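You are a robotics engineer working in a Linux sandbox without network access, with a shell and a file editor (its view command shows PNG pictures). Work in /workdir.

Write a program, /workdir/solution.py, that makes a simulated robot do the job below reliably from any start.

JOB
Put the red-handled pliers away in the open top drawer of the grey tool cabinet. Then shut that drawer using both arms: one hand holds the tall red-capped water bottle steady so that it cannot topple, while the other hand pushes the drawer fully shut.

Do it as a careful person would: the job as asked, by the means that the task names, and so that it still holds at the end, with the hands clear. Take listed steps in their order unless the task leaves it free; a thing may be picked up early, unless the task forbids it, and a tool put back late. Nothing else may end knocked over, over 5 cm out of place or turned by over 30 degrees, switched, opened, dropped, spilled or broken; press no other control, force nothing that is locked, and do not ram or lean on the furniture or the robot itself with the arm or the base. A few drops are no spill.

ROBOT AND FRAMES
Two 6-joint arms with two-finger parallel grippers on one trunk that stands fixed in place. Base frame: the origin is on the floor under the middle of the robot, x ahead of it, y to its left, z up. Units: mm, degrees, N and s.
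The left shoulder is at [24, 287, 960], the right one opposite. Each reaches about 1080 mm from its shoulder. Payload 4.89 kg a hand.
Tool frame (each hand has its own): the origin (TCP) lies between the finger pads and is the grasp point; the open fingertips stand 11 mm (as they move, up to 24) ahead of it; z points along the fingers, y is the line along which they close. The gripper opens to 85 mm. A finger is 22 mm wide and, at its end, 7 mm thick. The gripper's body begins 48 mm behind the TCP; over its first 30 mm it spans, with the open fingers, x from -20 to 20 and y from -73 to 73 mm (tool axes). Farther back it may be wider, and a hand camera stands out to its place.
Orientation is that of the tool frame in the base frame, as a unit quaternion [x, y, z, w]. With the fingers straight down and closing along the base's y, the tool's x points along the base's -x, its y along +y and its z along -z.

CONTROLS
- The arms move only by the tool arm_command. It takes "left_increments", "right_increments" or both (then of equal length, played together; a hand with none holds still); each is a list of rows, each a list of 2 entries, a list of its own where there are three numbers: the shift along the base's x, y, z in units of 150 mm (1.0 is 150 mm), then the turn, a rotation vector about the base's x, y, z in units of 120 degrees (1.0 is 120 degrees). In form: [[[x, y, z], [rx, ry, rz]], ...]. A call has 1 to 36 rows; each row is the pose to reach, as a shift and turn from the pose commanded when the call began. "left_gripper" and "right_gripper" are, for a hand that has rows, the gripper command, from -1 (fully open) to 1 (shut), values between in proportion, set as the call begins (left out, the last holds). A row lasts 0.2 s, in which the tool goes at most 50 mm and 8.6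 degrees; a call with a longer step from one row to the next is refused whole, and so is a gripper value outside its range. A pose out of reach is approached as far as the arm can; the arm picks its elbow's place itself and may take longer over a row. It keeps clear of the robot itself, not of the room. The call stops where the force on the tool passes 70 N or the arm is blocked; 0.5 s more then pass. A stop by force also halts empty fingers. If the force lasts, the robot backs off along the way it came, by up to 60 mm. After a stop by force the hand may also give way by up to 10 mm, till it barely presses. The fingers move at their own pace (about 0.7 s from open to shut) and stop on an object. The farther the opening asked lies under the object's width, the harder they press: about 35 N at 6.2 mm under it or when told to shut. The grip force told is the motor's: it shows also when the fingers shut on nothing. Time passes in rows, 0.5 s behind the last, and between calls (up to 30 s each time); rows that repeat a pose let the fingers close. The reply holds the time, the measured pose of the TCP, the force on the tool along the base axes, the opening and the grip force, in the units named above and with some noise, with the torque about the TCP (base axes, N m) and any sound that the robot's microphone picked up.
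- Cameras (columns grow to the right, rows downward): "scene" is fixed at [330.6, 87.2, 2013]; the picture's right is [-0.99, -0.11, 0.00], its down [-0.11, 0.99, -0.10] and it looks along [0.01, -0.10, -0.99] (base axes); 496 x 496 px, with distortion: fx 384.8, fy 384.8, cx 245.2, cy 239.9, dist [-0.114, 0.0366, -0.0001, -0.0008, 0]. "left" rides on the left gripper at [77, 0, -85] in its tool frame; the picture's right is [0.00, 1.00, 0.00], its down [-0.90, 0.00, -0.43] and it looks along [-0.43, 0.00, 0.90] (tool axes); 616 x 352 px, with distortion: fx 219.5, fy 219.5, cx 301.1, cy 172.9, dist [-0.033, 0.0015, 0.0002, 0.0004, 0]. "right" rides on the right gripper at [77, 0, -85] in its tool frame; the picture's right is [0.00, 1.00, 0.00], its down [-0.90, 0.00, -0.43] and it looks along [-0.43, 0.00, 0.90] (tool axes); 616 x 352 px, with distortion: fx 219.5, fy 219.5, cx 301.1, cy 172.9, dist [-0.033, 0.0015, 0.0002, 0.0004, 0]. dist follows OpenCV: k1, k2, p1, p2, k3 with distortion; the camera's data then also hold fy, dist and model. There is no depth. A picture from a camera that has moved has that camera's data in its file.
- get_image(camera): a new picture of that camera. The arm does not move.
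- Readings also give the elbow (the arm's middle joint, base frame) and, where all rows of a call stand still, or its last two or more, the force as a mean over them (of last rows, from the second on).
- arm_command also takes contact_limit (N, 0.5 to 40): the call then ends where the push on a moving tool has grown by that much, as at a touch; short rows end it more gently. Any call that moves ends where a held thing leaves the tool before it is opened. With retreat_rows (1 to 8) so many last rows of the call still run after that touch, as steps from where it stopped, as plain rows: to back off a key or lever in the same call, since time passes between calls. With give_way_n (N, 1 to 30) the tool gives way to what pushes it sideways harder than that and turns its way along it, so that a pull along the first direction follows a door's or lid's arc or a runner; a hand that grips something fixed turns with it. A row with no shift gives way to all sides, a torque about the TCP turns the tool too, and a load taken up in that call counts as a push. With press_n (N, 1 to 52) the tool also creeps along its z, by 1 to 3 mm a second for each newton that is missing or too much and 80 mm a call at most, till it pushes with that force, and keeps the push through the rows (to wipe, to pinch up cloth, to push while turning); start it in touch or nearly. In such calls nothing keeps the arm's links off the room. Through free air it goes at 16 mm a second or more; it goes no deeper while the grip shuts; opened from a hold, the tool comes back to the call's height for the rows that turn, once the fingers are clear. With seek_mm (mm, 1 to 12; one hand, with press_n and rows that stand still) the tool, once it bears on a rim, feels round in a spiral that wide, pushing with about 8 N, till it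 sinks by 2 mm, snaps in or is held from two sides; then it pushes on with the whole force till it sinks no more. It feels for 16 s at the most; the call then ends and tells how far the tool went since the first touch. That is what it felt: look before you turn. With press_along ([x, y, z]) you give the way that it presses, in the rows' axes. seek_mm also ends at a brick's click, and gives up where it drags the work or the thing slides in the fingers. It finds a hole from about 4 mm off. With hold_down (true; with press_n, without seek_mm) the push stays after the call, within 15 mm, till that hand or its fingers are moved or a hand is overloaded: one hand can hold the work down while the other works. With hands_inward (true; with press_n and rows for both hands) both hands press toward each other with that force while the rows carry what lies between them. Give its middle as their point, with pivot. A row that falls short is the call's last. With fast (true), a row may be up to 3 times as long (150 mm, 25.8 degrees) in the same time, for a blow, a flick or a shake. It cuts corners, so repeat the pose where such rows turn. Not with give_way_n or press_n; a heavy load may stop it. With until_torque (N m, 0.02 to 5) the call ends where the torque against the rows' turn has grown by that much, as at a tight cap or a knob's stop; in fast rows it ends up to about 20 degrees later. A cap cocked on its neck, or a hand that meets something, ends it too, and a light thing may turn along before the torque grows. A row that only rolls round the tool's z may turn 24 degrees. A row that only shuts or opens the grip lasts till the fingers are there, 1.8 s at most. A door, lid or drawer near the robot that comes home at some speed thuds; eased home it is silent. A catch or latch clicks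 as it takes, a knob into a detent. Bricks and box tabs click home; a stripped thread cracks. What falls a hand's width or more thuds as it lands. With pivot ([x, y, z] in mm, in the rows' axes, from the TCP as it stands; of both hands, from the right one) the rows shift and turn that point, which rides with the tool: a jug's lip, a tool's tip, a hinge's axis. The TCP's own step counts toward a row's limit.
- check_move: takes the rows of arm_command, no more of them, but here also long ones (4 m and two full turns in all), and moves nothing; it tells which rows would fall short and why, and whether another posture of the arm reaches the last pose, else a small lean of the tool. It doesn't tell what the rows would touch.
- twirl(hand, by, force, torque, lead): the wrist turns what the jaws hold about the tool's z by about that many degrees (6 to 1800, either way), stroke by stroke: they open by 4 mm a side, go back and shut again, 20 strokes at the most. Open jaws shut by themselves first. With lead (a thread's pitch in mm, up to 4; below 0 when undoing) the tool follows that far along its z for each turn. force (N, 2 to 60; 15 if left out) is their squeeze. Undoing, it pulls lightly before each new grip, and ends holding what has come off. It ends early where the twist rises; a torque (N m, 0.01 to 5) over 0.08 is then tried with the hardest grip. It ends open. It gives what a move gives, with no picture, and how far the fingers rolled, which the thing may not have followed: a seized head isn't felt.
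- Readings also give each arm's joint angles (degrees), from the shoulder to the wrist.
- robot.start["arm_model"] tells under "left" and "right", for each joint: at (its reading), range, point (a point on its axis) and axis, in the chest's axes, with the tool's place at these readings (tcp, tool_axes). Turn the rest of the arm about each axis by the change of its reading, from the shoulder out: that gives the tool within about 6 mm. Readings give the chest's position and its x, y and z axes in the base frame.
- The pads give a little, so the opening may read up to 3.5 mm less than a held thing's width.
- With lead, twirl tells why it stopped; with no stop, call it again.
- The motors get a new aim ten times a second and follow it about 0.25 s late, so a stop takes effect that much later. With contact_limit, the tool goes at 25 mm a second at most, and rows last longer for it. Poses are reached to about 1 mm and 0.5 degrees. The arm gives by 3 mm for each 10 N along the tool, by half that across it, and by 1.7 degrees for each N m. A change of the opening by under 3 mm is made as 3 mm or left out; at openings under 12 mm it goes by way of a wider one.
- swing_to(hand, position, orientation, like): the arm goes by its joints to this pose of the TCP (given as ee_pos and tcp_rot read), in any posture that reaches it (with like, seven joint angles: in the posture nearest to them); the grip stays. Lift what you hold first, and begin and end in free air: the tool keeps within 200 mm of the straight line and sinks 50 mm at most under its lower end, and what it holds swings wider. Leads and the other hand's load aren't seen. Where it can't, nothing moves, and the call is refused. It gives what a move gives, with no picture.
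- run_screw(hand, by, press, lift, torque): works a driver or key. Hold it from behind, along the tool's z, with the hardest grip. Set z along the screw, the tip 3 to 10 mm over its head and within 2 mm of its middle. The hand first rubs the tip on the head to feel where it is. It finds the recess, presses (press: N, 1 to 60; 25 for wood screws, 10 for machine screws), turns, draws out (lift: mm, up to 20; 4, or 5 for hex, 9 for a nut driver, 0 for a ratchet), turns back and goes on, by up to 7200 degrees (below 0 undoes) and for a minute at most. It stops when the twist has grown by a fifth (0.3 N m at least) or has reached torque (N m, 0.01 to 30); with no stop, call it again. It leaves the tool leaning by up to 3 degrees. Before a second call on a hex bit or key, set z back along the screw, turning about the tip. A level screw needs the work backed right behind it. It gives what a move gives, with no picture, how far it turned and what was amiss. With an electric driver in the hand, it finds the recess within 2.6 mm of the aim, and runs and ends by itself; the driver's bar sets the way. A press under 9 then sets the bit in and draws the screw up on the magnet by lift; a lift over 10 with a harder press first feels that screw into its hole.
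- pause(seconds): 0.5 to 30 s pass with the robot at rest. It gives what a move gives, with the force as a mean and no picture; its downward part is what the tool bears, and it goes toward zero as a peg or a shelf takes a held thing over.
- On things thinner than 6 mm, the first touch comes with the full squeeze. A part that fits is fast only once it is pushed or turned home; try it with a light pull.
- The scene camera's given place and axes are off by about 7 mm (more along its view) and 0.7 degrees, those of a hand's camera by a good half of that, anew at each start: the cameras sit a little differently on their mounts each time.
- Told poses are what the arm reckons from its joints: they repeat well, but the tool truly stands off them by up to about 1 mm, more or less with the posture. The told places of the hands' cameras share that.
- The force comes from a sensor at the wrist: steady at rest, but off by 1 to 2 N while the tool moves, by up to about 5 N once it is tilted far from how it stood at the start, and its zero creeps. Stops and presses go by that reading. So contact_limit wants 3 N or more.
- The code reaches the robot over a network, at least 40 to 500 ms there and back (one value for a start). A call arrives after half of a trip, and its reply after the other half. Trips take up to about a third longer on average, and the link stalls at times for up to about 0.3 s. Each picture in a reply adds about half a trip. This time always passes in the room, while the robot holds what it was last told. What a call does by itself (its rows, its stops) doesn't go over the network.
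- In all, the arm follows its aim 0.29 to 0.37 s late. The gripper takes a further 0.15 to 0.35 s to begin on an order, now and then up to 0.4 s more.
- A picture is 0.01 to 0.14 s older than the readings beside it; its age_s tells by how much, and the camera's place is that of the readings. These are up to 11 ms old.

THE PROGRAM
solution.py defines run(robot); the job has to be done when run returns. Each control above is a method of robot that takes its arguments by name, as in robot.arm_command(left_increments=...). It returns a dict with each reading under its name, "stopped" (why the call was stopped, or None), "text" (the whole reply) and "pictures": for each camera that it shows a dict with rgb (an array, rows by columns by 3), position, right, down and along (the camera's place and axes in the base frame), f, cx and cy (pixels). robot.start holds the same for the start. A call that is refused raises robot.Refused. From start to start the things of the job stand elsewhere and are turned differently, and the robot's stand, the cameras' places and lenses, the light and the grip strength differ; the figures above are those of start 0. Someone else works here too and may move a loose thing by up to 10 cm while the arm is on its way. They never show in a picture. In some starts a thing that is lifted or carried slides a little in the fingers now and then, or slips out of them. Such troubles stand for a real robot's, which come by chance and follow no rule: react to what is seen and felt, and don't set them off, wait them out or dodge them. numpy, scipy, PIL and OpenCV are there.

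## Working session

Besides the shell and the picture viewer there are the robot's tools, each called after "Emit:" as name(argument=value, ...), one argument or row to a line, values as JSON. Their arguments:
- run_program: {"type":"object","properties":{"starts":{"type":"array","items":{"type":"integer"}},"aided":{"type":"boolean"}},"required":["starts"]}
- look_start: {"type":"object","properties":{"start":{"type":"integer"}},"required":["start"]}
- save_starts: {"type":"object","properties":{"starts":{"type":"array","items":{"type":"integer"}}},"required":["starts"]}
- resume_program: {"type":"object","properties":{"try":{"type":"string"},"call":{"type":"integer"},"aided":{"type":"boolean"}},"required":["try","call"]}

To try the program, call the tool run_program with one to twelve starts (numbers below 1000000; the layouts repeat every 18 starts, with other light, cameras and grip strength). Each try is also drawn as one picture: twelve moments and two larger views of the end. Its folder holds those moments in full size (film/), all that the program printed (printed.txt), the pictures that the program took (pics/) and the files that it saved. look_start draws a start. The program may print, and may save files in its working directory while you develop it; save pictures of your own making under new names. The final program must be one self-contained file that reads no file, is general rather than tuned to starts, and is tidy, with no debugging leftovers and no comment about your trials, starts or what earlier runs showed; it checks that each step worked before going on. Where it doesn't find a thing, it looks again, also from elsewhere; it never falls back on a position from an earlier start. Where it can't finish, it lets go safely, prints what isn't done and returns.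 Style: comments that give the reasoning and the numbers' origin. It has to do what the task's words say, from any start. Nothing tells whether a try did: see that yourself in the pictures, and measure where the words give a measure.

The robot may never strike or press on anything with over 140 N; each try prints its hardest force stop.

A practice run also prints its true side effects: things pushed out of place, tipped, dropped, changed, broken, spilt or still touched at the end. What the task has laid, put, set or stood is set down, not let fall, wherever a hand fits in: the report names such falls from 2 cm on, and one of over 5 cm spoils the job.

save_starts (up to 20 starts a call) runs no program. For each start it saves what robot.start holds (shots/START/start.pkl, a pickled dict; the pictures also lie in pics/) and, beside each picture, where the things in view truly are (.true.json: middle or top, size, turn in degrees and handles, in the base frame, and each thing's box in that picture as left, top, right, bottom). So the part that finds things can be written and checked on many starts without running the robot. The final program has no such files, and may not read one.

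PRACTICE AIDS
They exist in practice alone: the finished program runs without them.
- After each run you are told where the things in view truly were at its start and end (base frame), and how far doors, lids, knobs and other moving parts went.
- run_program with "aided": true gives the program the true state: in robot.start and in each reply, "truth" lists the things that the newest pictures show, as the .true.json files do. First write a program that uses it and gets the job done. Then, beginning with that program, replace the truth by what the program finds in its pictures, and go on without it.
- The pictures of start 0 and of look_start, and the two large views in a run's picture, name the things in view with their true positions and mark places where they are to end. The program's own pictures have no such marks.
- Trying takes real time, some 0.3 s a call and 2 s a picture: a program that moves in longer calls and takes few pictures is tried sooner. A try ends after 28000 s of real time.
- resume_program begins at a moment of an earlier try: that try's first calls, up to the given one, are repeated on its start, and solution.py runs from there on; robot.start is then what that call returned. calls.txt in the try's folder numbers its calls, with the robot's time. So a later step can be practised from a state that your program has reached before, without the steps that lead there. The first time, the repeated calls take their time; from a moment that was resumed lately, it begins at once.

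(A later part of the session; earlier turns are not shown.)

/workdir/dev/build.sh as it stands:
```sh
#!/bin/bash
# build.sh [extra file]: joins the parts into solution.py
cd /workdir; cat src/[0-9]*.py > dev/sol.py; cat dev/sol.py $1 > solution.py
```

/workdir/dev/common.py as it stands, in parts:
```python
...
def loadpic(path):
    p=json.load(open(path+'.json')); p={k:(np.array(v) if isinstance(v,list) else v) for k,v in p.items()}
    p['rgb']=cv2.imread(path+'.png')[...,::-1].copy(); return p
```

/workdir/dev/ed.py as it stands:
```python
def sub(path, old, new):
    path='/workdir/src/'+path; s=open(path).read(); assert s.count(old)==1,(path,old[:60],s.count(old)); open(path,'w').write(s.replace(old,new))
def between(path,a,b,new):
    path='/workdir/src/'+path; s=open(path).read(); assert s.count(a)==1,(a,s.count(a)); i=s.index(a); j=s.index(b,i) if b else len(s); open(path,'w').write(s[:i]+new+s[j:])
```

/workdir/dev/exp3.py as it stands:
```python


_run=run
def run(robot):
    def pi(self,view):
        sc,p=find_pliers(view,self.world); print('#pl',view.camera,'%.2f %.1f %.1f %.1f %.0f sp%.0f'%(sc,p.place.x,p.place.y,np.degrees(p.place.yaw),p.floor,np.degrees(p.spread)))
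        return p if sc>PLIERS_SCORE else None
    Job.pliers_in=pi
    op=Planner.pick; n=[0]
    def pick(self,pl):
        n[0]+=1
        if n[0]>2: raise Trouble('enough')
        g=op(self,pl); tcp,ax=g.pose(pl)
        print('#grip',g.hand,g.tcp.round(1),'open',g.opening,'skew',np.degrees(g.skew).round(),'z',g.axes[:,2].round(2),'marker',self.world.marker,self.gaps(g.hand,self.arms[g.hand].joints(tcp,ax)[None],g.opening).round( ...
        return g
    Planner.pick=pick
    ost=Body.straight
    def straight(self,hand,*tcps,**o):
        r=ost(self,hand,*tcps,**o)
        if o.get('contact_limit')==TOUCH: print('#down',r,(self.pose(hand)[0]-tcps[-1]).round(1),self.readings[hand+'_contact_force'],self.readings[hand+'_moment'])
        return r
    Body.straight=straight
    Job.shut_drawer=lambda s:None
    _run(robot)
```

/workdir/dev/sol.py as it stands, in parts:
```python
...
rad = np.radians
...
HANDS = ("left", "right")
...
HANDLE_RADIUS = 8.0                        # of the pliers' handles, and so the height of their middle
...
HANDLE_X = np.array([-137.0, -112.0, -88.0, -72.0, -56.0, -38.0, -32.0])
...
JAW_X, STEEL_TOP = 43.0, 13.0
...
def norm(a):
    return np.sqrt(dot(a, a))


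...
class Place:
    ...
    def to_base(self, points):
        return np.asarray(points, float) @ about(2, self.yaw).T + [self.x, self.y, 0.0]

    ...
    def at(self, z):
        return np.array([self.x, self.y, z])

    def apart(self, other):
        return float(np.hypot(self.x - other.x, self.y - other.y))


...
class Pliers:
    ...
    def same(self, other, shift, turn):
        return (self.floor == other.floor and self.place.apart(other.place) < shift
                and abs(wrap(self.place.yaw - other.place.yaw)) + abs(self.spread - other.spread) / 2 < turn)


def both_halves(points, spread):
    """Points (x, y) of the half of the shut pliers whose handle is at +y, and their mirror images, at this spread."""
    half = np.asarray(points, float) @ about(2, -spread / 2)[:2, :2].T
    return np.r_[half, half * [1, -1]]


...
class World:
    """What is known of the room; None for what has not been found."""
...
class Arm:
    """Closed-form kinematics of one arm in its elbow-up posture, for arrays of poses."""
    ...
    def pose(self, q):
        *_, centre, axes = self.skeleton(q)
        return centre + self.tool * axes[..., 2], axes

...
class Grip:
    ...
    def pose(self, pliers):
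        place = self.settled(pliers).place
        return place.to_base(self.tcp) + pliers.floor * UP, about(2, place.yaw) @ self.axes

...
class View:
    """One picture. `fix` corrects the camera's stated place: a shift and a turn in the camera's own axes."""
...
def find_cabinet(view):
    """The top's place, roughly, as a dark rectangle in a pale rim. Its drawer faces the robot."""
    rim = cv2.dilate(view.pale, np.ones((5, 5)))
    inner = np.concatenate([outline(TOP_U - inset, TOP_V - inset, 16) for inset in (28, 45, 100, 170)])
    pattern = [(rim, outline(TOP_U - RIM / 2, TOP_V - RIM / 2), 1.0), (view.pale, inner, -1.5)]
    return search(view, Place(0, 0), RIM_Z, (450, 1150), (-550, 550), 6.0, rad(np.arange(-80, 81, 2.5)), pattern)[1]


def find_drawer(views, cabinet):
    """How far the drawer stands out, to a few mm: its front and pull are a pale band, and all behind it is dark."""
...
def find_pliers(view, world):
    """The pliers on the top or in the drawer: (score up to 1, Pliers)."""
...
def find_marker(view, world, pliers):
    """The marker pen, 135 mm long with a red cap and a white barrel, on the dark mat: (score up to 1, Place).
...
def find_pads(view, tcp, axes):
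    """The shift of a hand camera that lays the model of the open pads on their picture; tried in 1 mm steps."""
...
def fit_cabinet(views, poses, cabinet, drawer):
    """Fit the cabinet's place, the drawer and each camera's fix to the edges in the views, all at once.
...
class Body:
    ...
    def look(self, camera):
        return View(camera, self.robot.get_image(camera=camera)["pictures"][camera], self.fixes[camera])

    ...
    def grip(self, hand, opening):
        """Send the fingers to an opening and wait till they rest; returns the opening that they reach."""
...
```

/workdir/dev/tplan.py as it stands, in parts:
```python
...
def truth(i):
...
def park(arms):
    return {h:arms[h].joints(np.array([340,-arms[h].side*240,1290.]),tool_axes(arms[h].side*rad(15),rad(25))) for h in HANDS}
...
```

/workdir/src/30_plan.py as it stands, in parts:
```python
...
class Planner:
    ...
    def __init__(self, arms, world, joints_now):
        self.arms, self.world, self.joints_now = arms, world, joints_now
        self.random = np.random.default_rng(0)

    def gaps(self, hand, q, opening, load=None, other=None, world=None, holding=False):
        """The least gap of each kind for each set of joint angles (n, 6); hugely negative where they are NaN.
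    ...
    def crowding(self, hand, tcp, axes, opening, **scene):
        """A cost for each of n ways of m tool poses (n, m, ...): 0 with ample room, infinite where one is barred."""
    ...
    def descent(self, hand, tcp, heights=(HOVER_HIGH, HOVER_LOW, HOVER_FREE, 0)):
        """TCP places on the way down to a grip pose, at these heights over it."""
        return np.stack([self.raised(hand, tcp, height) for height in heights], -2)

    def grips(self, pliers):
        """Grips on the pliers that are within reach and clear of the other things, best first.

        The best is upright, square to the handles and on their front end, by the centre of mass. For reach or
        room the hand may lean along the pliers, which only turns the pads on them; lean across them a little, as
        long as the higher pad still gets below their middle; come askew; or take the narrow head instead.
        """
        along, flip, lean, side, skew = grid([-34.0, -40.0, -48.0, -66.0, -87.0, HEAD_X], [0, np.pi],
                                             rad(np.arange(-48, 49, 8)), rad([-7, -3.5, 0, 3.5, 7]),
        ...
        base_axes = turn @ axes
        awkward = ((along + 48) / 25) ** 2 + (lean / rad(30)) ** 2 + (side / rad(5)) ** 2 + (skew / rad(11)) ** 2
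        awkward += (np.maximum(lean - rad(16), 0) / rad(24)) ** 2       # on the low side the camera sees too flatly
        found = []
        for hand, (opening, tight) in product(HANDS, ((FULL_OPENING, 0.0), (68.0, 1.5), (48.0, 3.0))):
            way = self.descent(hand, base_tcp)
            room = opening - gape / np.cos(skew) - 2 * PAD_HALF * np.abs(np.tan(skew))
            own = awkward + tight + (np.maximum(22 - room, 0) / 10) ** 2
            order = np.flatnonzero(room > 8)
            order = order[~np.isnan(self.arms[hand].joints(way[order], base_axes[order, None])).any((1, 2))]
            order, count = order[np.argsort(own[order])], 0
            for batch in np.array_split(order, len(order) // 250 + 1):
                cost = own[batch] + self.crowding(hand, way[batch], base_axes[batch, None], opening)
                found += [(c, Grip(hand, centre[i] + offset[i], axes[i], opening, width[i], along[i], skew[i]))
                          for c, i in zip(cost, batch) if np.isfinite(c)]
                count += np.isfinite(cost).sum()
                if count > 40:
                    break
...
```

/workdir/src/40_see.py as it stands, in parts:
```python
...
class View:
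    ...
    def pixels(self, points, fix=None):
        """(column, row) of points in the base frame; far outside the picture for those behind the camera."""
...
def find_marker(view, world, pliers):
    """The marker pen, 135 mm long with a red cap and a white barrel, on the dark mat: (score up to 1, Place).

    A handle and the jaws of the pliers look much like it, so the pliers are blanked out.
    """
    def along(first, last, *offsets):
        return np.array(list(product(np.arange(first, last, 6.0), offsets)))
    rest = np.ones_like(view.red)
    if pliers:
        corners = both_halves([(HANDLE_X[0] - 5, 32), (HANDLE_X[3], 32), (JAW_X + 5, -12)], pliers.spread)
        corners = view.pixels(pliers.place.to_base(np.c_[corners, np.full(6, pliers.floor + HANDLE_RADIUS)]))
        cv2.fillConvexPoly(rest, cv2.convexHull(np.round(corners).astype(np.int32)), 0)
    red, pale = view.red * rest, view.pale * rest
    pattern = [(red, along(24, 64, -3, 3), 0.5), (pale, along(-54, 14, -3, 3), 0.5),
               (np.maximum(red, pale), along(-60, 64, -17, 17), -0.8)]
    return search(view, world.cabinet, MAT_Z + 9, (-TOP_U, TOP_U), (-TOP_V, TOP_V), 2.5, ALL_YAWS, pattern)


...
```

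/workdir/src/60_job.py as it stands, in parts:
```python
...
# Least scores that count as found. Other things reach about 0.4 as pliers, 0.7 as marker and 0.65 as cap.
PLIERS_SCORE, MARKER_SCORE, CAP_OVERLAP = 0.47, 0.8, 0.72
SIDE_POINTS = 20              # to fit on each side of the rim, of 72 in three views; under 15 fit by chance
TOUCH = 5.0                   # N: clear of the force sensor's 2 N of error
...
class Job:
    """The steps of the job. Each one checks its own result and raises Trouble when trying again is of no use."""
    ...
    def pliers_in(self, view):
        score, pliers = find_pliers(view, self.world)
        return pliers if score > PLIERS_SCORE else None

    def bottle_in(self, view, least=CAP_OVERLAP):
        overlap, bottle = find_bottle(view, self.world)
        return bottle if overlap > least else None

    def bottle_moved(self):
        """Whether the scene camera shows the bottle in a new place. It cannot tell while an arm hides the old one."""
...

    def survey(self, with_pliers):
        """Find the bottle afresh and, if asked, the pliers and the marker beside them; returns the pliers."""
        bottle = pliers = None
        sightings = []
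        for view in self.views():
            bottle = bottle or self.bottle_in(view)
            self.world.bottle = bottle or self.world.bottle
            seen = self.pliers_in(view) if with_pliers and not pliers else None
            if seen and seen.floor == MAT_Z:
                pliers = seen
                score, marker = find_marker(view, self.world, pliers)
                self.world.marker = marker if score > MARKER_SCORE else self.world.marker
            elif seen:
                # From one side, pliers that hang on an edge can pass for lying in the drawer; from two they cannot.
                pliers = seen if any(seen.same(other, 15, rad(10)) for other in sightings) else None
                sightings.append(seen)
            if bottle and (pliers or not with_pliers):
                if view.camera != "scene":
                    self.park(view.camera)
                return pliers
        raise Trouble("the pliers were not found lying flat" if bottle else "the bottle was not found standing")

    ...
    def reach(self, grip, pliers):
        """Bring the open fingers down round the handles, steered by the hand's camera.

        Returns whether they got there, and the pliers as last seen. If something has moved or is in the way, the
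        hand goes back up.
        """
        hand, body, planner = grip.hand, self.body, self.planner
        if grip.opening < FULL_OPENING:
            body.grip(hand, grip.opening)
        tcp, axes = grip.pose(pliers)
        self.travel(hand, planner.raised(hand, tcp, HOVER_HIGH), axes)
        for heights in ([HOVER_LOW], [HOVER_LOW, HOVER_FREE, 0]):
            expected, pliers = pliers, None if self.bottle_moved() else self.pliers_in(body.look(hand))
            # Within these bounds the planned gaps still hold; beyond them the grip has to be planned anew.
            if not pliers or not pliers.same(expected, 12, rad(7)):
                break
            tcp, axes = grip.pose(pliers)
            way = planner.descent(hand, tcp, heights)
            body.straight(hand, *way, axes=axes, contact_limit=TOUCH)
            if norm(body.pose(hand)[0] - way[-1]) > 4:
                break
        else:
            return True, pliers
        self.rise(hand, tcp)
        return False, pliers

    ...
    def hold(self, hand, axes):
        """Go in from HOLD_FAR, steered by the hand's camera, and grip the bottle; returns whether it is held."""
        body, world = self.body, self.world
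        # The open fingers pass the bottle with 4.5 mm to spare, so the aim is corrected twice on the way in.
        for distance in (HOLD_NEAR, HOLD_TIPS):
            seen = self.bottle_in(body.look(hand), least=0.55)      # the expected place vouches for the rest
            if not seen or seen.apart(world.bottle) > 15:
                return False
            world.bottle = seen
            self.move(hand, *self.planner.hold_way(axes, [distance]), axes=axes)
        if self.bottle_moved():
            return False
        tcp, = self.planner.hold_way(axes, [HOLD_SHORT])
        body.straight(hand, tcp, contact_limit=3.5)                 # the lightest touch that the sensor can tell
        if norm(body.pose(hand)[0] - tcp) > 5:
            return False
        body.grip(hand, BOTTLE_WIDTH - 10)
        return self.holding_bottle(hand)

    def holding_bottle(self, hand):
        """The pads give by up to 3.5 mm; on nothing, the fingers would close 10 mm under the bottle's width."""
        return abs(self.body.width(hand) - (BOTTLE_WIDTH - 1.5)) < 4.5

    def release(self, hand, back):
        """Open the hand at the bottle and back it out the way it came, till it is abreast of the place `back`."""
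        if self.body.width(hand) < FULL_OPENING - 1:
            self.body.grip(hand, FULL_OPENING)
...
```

View /workdir/tmp/v.png

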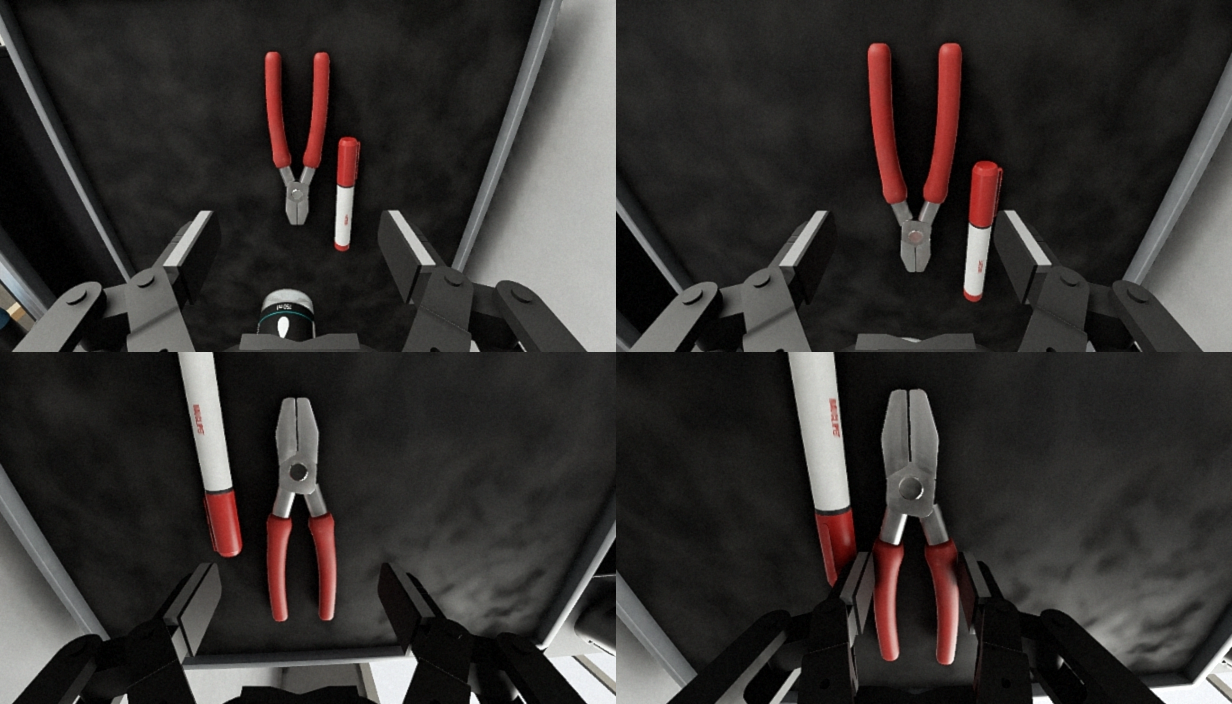

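Emit:
run_program(
  starts=[1025],
)

```text
start 1025: the program ran to its end; ended at 71 s after 32 calls; force stops 0; side effects: none; picture: runs/020_start1025/film.png
truly, at the start (base frame, mm): pliers middle [691.0, 88.0, 968.0], turned -93.0 degrees; top tool cabinet drawer inside top [426.0, -100.0, 852.0], turned -90.0 degrees; deionized water bottle middle [674.0, -158.0, 1081.0], turned -179.0 degrees; top tool cabinet drawer middle [336.0, -100.0, 872.0], slid to 250.0 (shut 0.0, open 375.0); lid middle [674.0, -158.0, 1195.0], turned -179.0 degrees
truly, at the end (base frame, mm): pliers middle [691.0, 88.0, 968.0], turned -93.0 degrees; top tool cabinet drawer inside top [426.0, -100.0, 852.0], turned -90.0 degrees; deionized water bottle middle [674.0, -158.0, 1081.0], turned -179.0 degrees; top tool cabinet drawer middle [336.0, -100.0, 872.0], slid to 250.0 (shut 0.0, open 375.0); lid middle [674.0, -158.0, 1195.0], turned -179.0 degrees
truly, parts that move: top tool cabinet drawer slides from 0 (shut) to 375 (open) mm: 250 at the start, 250 to 250 on the way, 250 at the end; second tool cabinet drawer slides from 0 (shut) to 375 (open) mm: 0 at the start, 0 to 0 on the way, 0 at the end
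#pl scene 0.52 699.3 38.9 268.0 960 sp8
#grip left [-48.  -0.  22.] open 85.0 skew 0.0 z [ 0.  0. -1.] marker None [[  11.    49.   142.6 1000.    92.8]]
#pl left 0.99 696.2 38.3 266.4 960 sp0
#down None [-0.5  0.3 -0. ] [-0.4, 0.0, 0.6] [0.01, -0.04, 0.01]
#pl left 0.99 697.5 38.7 267.3 960 sp0
#down stopped in row 7 (left hand): the force on the tool changed by as much as was asked; the commanded pose now lies on the row's line, as far along as the tool got [ 0.6 -0.1  7.4] [-1.2, 0.3, 2.9] [0.04, -0.23, 0.03]
#pl scene 0.52 699.4 38.6 268.0 960 sp8
#grip left [-48.  -0.  22.] open 85.0 skew 0.0 z [ 0.  0. -1.] marker None [[  11.    49.    98.6 1000.    94.8]]
#pl left 0.88 696.0 41.1 266.0 960 sp0
#down None [ 0.1 -0.4 -0.5] [-0.1, 0.0, 0.9] [0.0, 0.0, 0.01]
#pl left 0.84 696.4 40.9 265.9 960 sp0
#down stopped in row 7 (left hand): the force on the tool changed by as much as was asked; the commanded pose now lies on the row's line, as far along as the tool got [0.5 0.3 7.5] [0.1, 1.0, 3.2] [-0.07, -0.05, 0.02]
#pl scene 0.52 699.6 38.7 268.1 960 sp7
Not done: putting the pliers into the drawer and shutting the drawer, because enough.
```

```bash
cd /workdir/dev; ./build.sh; cat > tmark.py <<'EOF'
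import glob,os,re
os.environ['OMP_NUM_THREADS']='1'
from tplan import *
from common import loadpic
from multiprocessing import Pool
cv2.setNumThreads(1)
def prep(d):
    n=int(d.split('start')[1]); s,w,pl=truth(n%18); arms={h:Arm(h,s) for h in HANDS}; Q=park(arms)
    fs=sorted(f[:-4] for f in glob.glob(d+'/pics/*.png') if '/000_' not in f)
    fixes={c:np.zeros(6) for c in ('scene','left','right')}
    V=[View(f.split('_')[-1],loadpic(f),fixes[f.split('_')[-1]]) for f in fs[:7]]
    poses=[None]+[arms[h].pose(Q[h]) for h in HANDS]
    for v,p in zip(V[1:3],poses[1:]): v.fix[:3]=find_pads(v,*p)
    cab=find_cabinet(V[0]); cab,dr,fit=fit_cabinet(V[:3],poses,cab,find_drawer(V[:3],cab))
    return n,w,World(cab,dr),V,fit
def one(d):
    n,w,W,V,fit=prep(d); out=[]
    for v in (V[0],V[4],V[6]):
        sc,p=find_pliers(v,W); ms,m=find_marker(v,W,p)
        out.append((round(float(sc),2),round(float(ms),2),m))
    return n,int(fit.sum(0).min()),int(norm(w.marker.at(0)-p.place.to_base([-48,0,0]))),[(a,b,int(m.apart(w.marker)),int(m.apart(out[0][2]))) for a,b,m in out]
if __name__=='__main__':
    with Pool(2) as P:
        for r in sorted(P.map(one,glob.glob('../runs/01[789]_start*'),1),key=lambda r:r[2]): print(*r)
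EOF
python3 tmark.py
```

```text
1025 49 75 [(0.52, 0.78, 4, 0), (0.98, 1.0, 2, 7), (0.99, 0.96, 5, 9)]
203 43 77 [(0.9, 0.99, 80, 0), (0.97, 0.93, 80, 0), (0.88, 0.93, 80, 0)]
1013 40 80 [(0.9, 0.97, 81, 0), (0.96, 0.93, 76, 5), (0.92, 0.94, 76, 5)]
1021 59 97 [(0.61, 0.91, 13, 0), (0.91, 0.7, 0, 13), (0.87, 0.64, 8, 9)]
1010 51 118 [(0.63, 0.91, 4, 0), (0.93, 0.97, 11, 9), (0.9, 0.98, 10, 7)]
1020 49 119 [(0.82, 0.97, 29, 0), (0.96, 0.97, 23, 9), (0.93, 0.67, 64, 35)]
246 58 124 [(0.8, 0.97, 29, 0), (0.89, 0.96, 33, 5), (0.9, 0.97, 31, 3)]
220 40 125 [(0.89, 0.99, 79, 0), (0.94, 0.93, 74, 5), (0.91, 0.85, 74, 5)]
1012 50 126 [(0.92, 0.98, 79, 0), (0.94, 0.9, 74, 5), (0.95, 0.82, 73, 7)]
244 40 148 [(0.75, 0.96, 11, 0), (0.9, 0.6, 14, 7), (0.89, 0.62, 59, 55)]
1018 50 149 [(0.62, 0.8, 10, 0), (0.9, 0.61, 13, 9), (0.91, 0.61, 67, 58)]
1016 47 161 [(0.81, 0.96, 44, 0), (0.92, 0.92, 44, 4), (0.94, 0.76, 44, 2)]
1008 45 165 [(0.87, 0.98, 0, 0), (0.88, 0.8, 9, 10), (0.91, 0.65, 9, 10)]
205 30 165 [(0.86, 0.99, 83, 0), (0.9, 0.89, 80, 3), (0.85, 0.86, 81, 2)]
1015 49 166 [(0.81, 0.97, 79, 0), (0.92, 0.95, 79, 4), (0.95, 0.95, 79, 4)]
217 33 174 [(0.59, 0.9, 5, 0), (0.96, 0.7, 2, 7), (0.94, 0.58, 28, 25)]
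212 51 175 [(0.69, 0.9, 2, 0), (0.95, 0.95, 2, 2), (0.92, 0.94, 5, 5)]
1022 53 176 [(0.82, 0.96, 1, 0), (0.97, 0.94, 2, 2), (0.94, 0.93, 2, 2)]
235 36 179 [(0.65, 0.94, 1, 0), (0.93, 0.66, 1, 3), (0.96, 0.46, 192, 194)]
1009 38 201 [(0.66, 0.96, 2, 0), (0.84, 0.3, 329, 328), (0.87, 0.3, 295, 294)]
240 41 205 [(0.86, 0.96, 11, 0), (0.88, 0.76, 21, 12), (0.83, 0.69, 26, 17)]
1014 52 205 [(0.81, 0.97, 12, 0), (0.88, 0.73, 18, 7), (0.85, 0.72, 23, 12)]
245 48 207 [(0.65, 0.94, 0, 0), (0.85, 0.92, 3, 3), (0.85, 0.53, 12, 12)]
1019 51 208 [(0.66, 0.93, 2, 0), (0.98, 0.98, 4, 5), (0.95, 0.81, 13, 13)]
1024 52 219 [(0.72, 0.96, 7, 0), (0.95, 0.45, 336, 340), (0.92, 0.46, 372, 366)]
1023 54 260 [(0.61, 0.87, 56, 0), (0.96, 0.6, 45, 10), (0.97, 0.59, 89, 33)]
209 53 271 [(0.73, 0.96, 0, 0), (0.8, 0.9, 0, 0), (0.68, 0.52, 5, 5)]
1011 55 295 [(0.79, 0.96, 79, 0), (0.9, 0.49, 619, 572), (0.84, 0.33, 160, 121)]
237 57 297 [(0.72, 0.95, 81, 0), (0.92, 0.45, 597, 544), (0.91, 0.33, 257, 176)]
1017 43 354 [(0.65, 0.94, 61, 0), (0.93, 0.44, 358, 411), (0.91, 0.48, 332, 379)]
```

```bash
cd /workdir/dev; python3 - <<'EOF'
from ed import *
sub('60_job.py','= 0.47, 0.8, 0.72','= 0.47, 0.72, 0.72')
sub('60_job.py','''    def bottle_in(self''','''    def marker_in(self, view, pliers):
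        score, marker = find_marker(view, self.world, pliers)
        return marker if score > MARKER_SCORE else None

    def bottle_in(self''')
sub('60_job.py','''                pliers = seen
                score, marker = find_marker(view, self.world, pliers)
                self.world.marker = marker if score > MARKER_SCORE else self.world.marker
''','''                pliers = seen
                self.world.marker = self.marker_in(view, pliers) or self.world.marker
''')
sub('60_job.py','''    def survey(self''','''    def marker_moved(self, view, pliers):
        """Whether a view shows the marker where it was not known to lie; a cut-off view errs by up to 20 mm."""
        marker, known = self.marker_in(view, pliers), self.world.marker
        moved = bool(marker) and (not known or marker.apart(known) > 20)
        if moved:
            self.world.marker = marker
        return moved

    def survey(self''')
between('60_job.py','''            expected, pliers = pliers, None if''','''        else:
            return True, pliers''','''            if self.bottle_moved():
                break
            view = body.look(hand)
            expected, pliers = pliers, self.pliers_in(view)
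            # Within these bounds the planned gaps still hold; beyond them the grip has to be planned anew.
            if not pliers or not pliers.same(expected, 12, rad(7)):
                break
            tcp, axes = grip.pose(pliers)
            if self.marker_moved(view, pliers) and not planner.has_room(hand, tcp, axes, grip.opening):
                break
            way = planner.descent(hand, tcp, heights)
            body.straight(hand, *way, axes=axes, contact_limit=TOUCH)
            if norm(body.pose(hand)[0] - way[-1]) > 4:
                planner.failed.append(grip)
                break
''')
sub('60_job.py','''            return True
        body.grip(hand, grip.opening)''','''            return True
        self.planner.failed.append(grip)
        body.grip(hand, grip.opening)''')
sub('30_plan.py','''        self.random = np.random.default_rng(0)
''','''        self.random = np.random.default_rng(0)
        self.failed = []                 # grips that were blocked on the way down or did not take
''')
sub('30_plan.py','''    def grips(self, pliers):''','''    def has_room(self, hand, tcp, axes, opening):
        """Whether the way down to a grip pose is free."""
        return np.isfinite(self.crowding(hand, self.descent(hand, tcp)[None], axes[None, None], opening)[0])

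    def grips(self, pliers):''')
sub('30_plan.py','''            order = np.flatnonzero(room > 8)
''','''            # Putting the fingers where they have failed before would most likely fail again.
            own += sum(3.0 * (np.abs(along - grip.along) < 15) for grip in self.failed if grip.opening == opening)
            order = np.flatnonzero(room > 8)
''')
sub('40_see.py','''    if pliers:
        corners = both_halves([(HANDLE_X[0] - 5, 32), (HANDLE_X[3], 32), (JAW_X + 5, -12)], pliers.spread)
        corners = view.pixels(pliers.place.to_base(np.c_[corners, np.full(6, pliers.floor + HANDLE_RADIUS)]))
        cv2.fillConvexPoly(rest, cv2.convexHull(np.round(corners).astype(np.int32)), 0)
''','''    corners = both_halves([(HANDLE_X[0] - 5, 32), (HANDLE_X[3], 32), (JAW_X + 5, -12)], pliers.spread)
    corners = view.pixels(pliers.place.to_base(np.insert(corners, 2, pliers.floor + HANDLE_RADIUS, 1)))
    cv2.fillConvexPoly(rest, cv2.convexHull(np.round(corners).astype(np.int32)), 0)
''')
EOF
./build.sh; python3 unused.py; awk 'length>120{print FILENAME": "FNR": "length}' ../src/*
python3 - <<'EOF'
s=open('/workdir/dev/exp3.py').read()
s=s.replace("if n[0]>2:","if n[0]>6:").replace("    Job.shut_drawer=","""    om=Job.marker_in; blind=robot.start['pictures']['scene']['f']
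    import os
    def mi(self,view,pl):
        if view.camera=='scene' or MODE(robot): return None
        return om(self,view,pl)
    Job.marker_in=mi
    Job.shut_drawer=""")
s+='''
def MODE(robot):
    return abs(robot.start['left_ee_pos'][0]+robot.start['right_ee_pos'][1]-163.4)<0.3
'''
open('/workdir/dev/exp3.py','w').write(s)
EOF
./build.sh dev/exp3.py
```

```text
unused def run
unused def __init__
unused def __init__
unused def __init__
unused def __init__
unused def __init__
undefined set()
```

Emit:
run_program(
  starts=[1025,17],
)

```text
start 1025: the program ran to its end; ended at 106 s after 51 calls; force stops 0; side effects: none; picture: runs/021_start1025/film.png
truly, at the start (base frame, mm): pliers middle [691.0, 88.0, 968.0], turned -93.0 degrees; top tool cabinet drawer inside top [426.0, -100.0, 852.0], turned -90.0 degrees; deionized water bottle middle [674.0, -158.0, 1081.0], turned -179.0 degrees; top tool cabinet drawer middle [336.0, -100.0, 872.0], slid to 250.0 (shut 0.0, open 375.0); lid middle [674.0, -158.0, 1195.0], turned -179.0 degrees
truly, at the end (base frame, mm): pliers middle [391.0, -19.0, 860.0], turned -79.0 degrees; top tool cabinet drawer inside top [426.0, -100.0, 852.0], turned -90.0 degrees; deionized water bottle middle [674.0, -158.0, 1081.0], turned -179.0 degrees; top tool cabinet drawer middle [336.0, -100.0, 872.0], slid to 249.9 (shut 0.0, open 375.0); lid middle [674.0, -158.0, 1195.0], turned -179.0 degrees
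truly, parts that move: top tool cabinet drawer slides from 0 (shut) to 375 (open) mm: 250 at the start, 249.9 to 250 on the way, 249.9 at the end; second tool cabinet drawer slides from 0 (shut) to 375 (open) mm: 0 at the start, 0 to 0 on the way, 0 at the end; third tool cabinet drawer slides from 0 (shut) to 375 (open) mm: 0 at the start, 0 to 0 on the way, 0 at the end
#pl scene 0.52 699.2 38.9 268.1 960 sp8
#grip left [-48.  -0.  22.] open 85.0 skew 0.0 z [ 0.  0. -1.] marker None [[  11.    49.    98.5 1000.    94.8]]
#pl left 0.87 695.9 41.4 266.1 960 sp0
#pl scene 0.52 699.4 38.8 268.1 960 sp7
#grip left [-87.   -0.   21.1] open 85.0 skew 0.0 z [ 0.  0. -1.] marker Place(x=np.float64(746.5845558793054), y=np.float64(32.883678993217515), yaw=np.float64(1.5322328701144132)) [[ 10.1  48.1 184.1  14.   94.8]]
#pl left 0.99 696.2 38.7 266.3 960 sp0
#down None [-0.3  0.7 -0.1] [-0.2, 0.6, 1.2] [-0.06, -0.04, 0.04]
#pl left 0.77 712.3 5.0 305.5 960 sp22
#pl scene 0.62 713.0 2.2 310.2 960 sp25
#grip left [-41.   -1.   25.4] open 85.0 skew 0.0 z [ 0.14  0.06 -0.99] marker Place(x=np.float64(746.5845558793054), y=np.float64(32.883678993217515), yaw=np.float64(1.5322328701144132)) [[ 11.   48.4 104.6   8.   93.6]]
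#pl left 0.98 714.8 4.8 308.3 960 sp25
#down None [ 0.2 -0.3 -0.1] [-0.2, 0.2, 1.5] [-0.03, 0.01, 0.01]
#pl left 0.99 714.4 3.8 307.2 960 sp25
#down None [-0.4  0.3  0.4] [-0.7, 1.1, 1.5] [-0.13, -0.06, 0.01]
#pl left 0.99 718.5 0.9 307.3 960 sp0
The pliers slipped out of the fingers and fell; looking for them.
#pl scene 0.62 407.9 -66.4 282.6 852 sp0
#pl left 0.75 406.8 -67.1 280.0 852 sp1
Done: the pliers are in the drawer, and it was shut while the bottle was held.

start 17: the program ran to its end; ended at 123 s after 51 calls; force stops 0; side effects: none; picture: runs/021_start17/film.png
truly, at the start (base frame, mm): pliers middle [691.0, 89.0, 968.0], turned -92.0 degrees; top tool cabinet drawer inside top [426.0, -100.0, 852.0], turned -90.0 degrees; deionized water bottle middle [674.0, -158.0, 1081.0], turned -179.0 degrees; top tool cabinet drawer middle [336.0, -100.0, 872.0], slid to 250.0 (shut 0.0, open 375.0); lid middle [674.0, -158.0, 1195.0], turned -179.0 degrees; marker pen middle [750.0, 31.0, 969.0], turned 90.0 degrees
truly, at the end (base frame, mm): pliers middle [354.0, 21.0, 860.0], turned -93.0 degrees; top tool cabinet drawer inside top [426.0, -100.0, 852.0], turned -90.0 degrees; deionized water bottle middle [674.0, -158.0, 1081.0], turned -179.0 degrees; top tool cabinet drawer middle [336.0, -100.0, 872.0], slid to 250.0 (shut 0.0, open 375.0); lid middle [674.0, -158.0, 1195.0], turned -179.0 degrees; marker pen middle [745.0, 31.0, 970.0], turned 89.0 degrees
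truly, parts that move: top tool cabinet drawer slides from 0 (shut) to 375 (open) mm: 250 at the start, 250 to 250 on the way, 250 at the end; second tool cabinet drawer slides from 0 (shut) to 375 (open) mm: 0 at the start, 0 to 0 on the way, 0 at the end
#pl scene 0.56 699.2 40.4 268.2 960 sp6
#grip left [-48.  -0.  22.] open 85.0 skew 0.0 z [ 0.  0. -1.] marker None [[  11.    49.   100.3 1000.    95. ]]
#pl left 0.91 697.1 42.1 267.0 960 sp0
#down None [ 0.3 -0.5  0.7] [0.4, 0.3, 0.1] [-0.03, 0.06, 0.01]
#pl left 0.91 697.3 42.1 266.8 960 sp0
#down stopped in row 7 (left hand): the force on the tool changed by as much as was asked; the commanded pose now lies on the row's line, as far along as the tool got [0.3 0.1 5.9] [-0.1, -0.3, 1.7] [0.04, -0.03, -0.01]
#pl scene 0.56 699.3 40.8 268.1 960 sp6
#grip left [-66.   -0.   21.4] open 85.0 skew 0.0 z [ 0.  0. -1.] marker None [[  10.4   48.4  119.8 1000.    95. ]]
#pl left 0.91 696.9 41.8 267.2 960 sp0
#down None [-0.2  0.4  0.3] [0.3, -0.4, 0.2] [0.08, 0.06, -0.01]
#pl left 0.94 696.4 39.2 266.7 960 sp0
#down stopped in row 7 (left hand): the force on the tool changed by as much as was asked; the commanded pose now lies on the row's line, as far along as the tool got [ 0.7 -0.3  6.8] [0.3, -0.6, 0.5] [0.08, 0.03, -0.02]
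#pl scene 0.56 699.2 40.8 268.0 960 sp6
#grip left [-40.   -0.   22.4] open 68.0 skew 0.0 z [ 0.  0. -1.] marker None [[   6.2   44.2  134.9 1000.    93.1]]
#pl left 0.98 695.8 40.1 267.7 960 sp0
#down None [ 0.2 -0.1  0.1] [0.6, -0.1, 0.8] [0.02, 0.06, -0.01]
#pl left 1.00 695.7 39.8 267.5 960 sp0
#down stopped in row 7 (left hand): the force on the tool changed by as much as was asked; the commanded pose now lies on the row's line, as far along as the tool got [-0.2  0.4  2.6] [0.1, -0.7, 1.4] [0.11, 0.01, 0.01]
#pl left 0.99 694.8 39.8 267.4 960 sp0
#pl left 0.91 358.4 -27.7 267.9 852 sp0
Done: the pliers are in the drawer, and it was shut while the bottle was held.
```

```bash
cd /workdir; python3 - <<'EOF'
import cv2,numpy as np
d='/workdir/runs/019_start1023/pics/'
cv2.imwrite('/workdir/tmp/v.png',np.vstack([np.hstack([cv2.resize(cv2.imread(d+x+'.png'),(616,352)) for x in r]) for r in (('021_left','049_left'),('077_left','094_left'))]))
EOF
ls runs/019_start1023/film; for r in 017_start244 018_start1015 019_start1017 019_start1019 018_start1011; do echo $r; sed 's/ s arm_command/m/; s/ s get_image/I/' runs/$r/calls.txt | sed -n 14,34p| tr '\n' ';'; echo; done
```

```text
00_0s.png
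01_19s.png
02_32s.png
03_53s.png
04_71s.png
05_85s.png
06_110s.png
07_117s.png
08_150s.png
09_174s.png
10_222s.png
11_237s.png
017_start244
14 28.7m;15 31.1m;16 32.0m;17 32.0I;18 35.8m;19 42.4m;20 43.3m;21 44.2m;22 45.9m;23 46.9m;24 48.4m;25 52.7m;26 54.0m;27 55.0m;28 55.0I;29 55.1I;30 55.2I;31 60.1m;32 60.2I;33 64.5m;34 64.6I;
018_start1015
14 30.1m;15 32.4m;16 33.3m;17 33.4I;18 36.8m;19 41.9m;20 45.2m;21 46.0m;22 46.9m;23 48.4m;24 49.3m;25 52.6m;26 58.9m;27 60.1m;28 61.0m;29 61.1I;30 61.2I;31 61.3I;32 67.0m;33 67.1I;34 72.2m;
019_start1017
14 28.6m;15 30.9m;16 31.9m;17 32.0I;18 35.6m;19 40.0m;20 41.9m;21 42.9m;22 43.8m;23 45.6m;24 46.5m;25 49.0m;26 53.5m;27 54.8m;28 55.8m;29 55.9I;30 56.2I;31 56.5I;32 61.5m;33 61.7I;34 66.3m;
019_start1019
14 33.0m;15 35.5m;16 36.7m;17 37.2I;18 41.1m;19 43.5m;20 44.7m;21 46.0m;22 48.0m;23 49.3m;24 51.2m;25 56.3m;26 58.0m;27 59.2m;28 59.7I;29 60.4I;30 61.1I;31 68.7m;32 69.1I;33 69.8I;34 75.2m;
018_start1011
14 30.4m;15 32.8m;16 33.7m;17 33.8I;18 37.3m;19 39.5m;20 40.4m;21 41.4m;22 42.9m;23 43.8m;24 45.3m;25 50.6m;26 52.1m;27 53.0m;28 53.1I;29 53.3I;30 53.5I;31 60.6m;32 60.7I;33 60.9I;34 66.0m;
```

View /workdir/tmp/v.png

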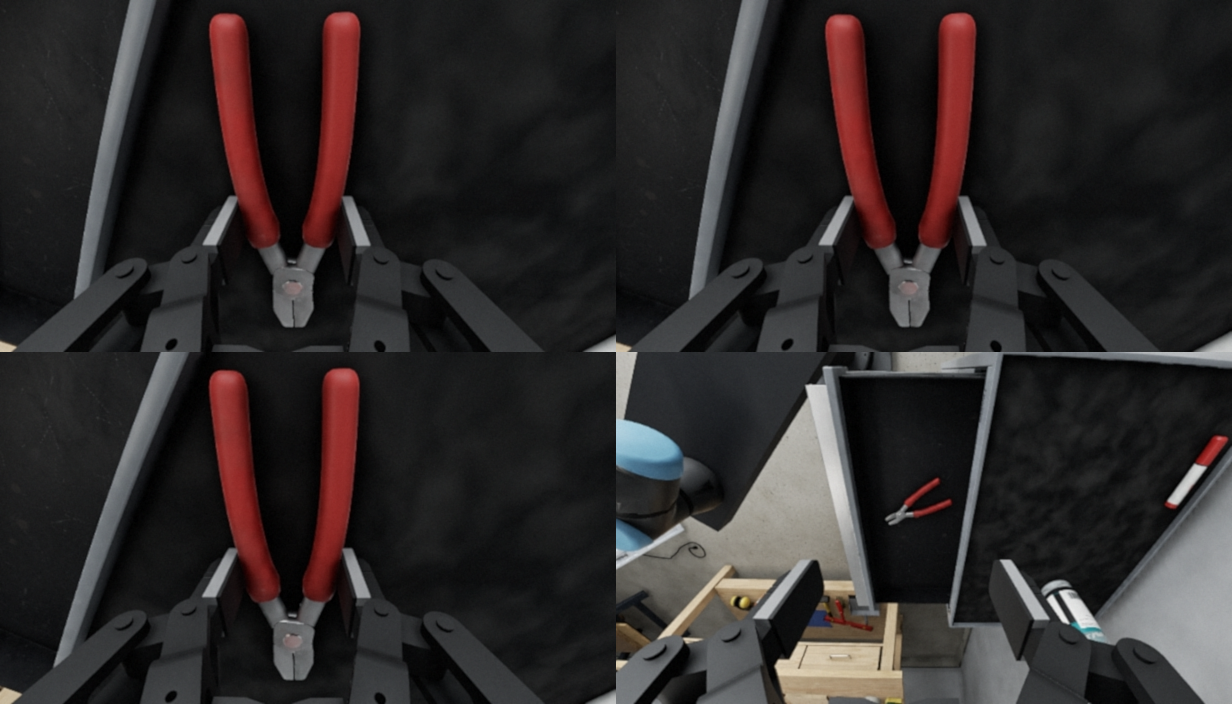

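```bash
cd /workdir && cat dev/build.sh && dev/build.sh && wc -l solution.py && python3 -m py_compile solution.py && python3 dev/unused.py; diff <(cat src/*) solution.py | head; grep -n "print(" solution.py
```

```text
#!/bin/bash
# build.sh [extra file]: joins the parts into solution.py
cd /workdir; cat src/[0-9]*.py > dev/sol.py; cat dev/sol.py $1 > solution.py
1400 solution.py
unused def run
unused def __init__
unused def __init__
unused def __init__
unused def __init__
unused def __init__
undefined set()
1282:            print("The pliers slipped out of the fingers and fell; looking for them.")
1397:        print("Done: the pliers are in the drawer, and it was shut while the bottle was held.")
1400:        print(f"Not done: {' and '.join(name for name, _ in steps)}, because {trouble}.")
```

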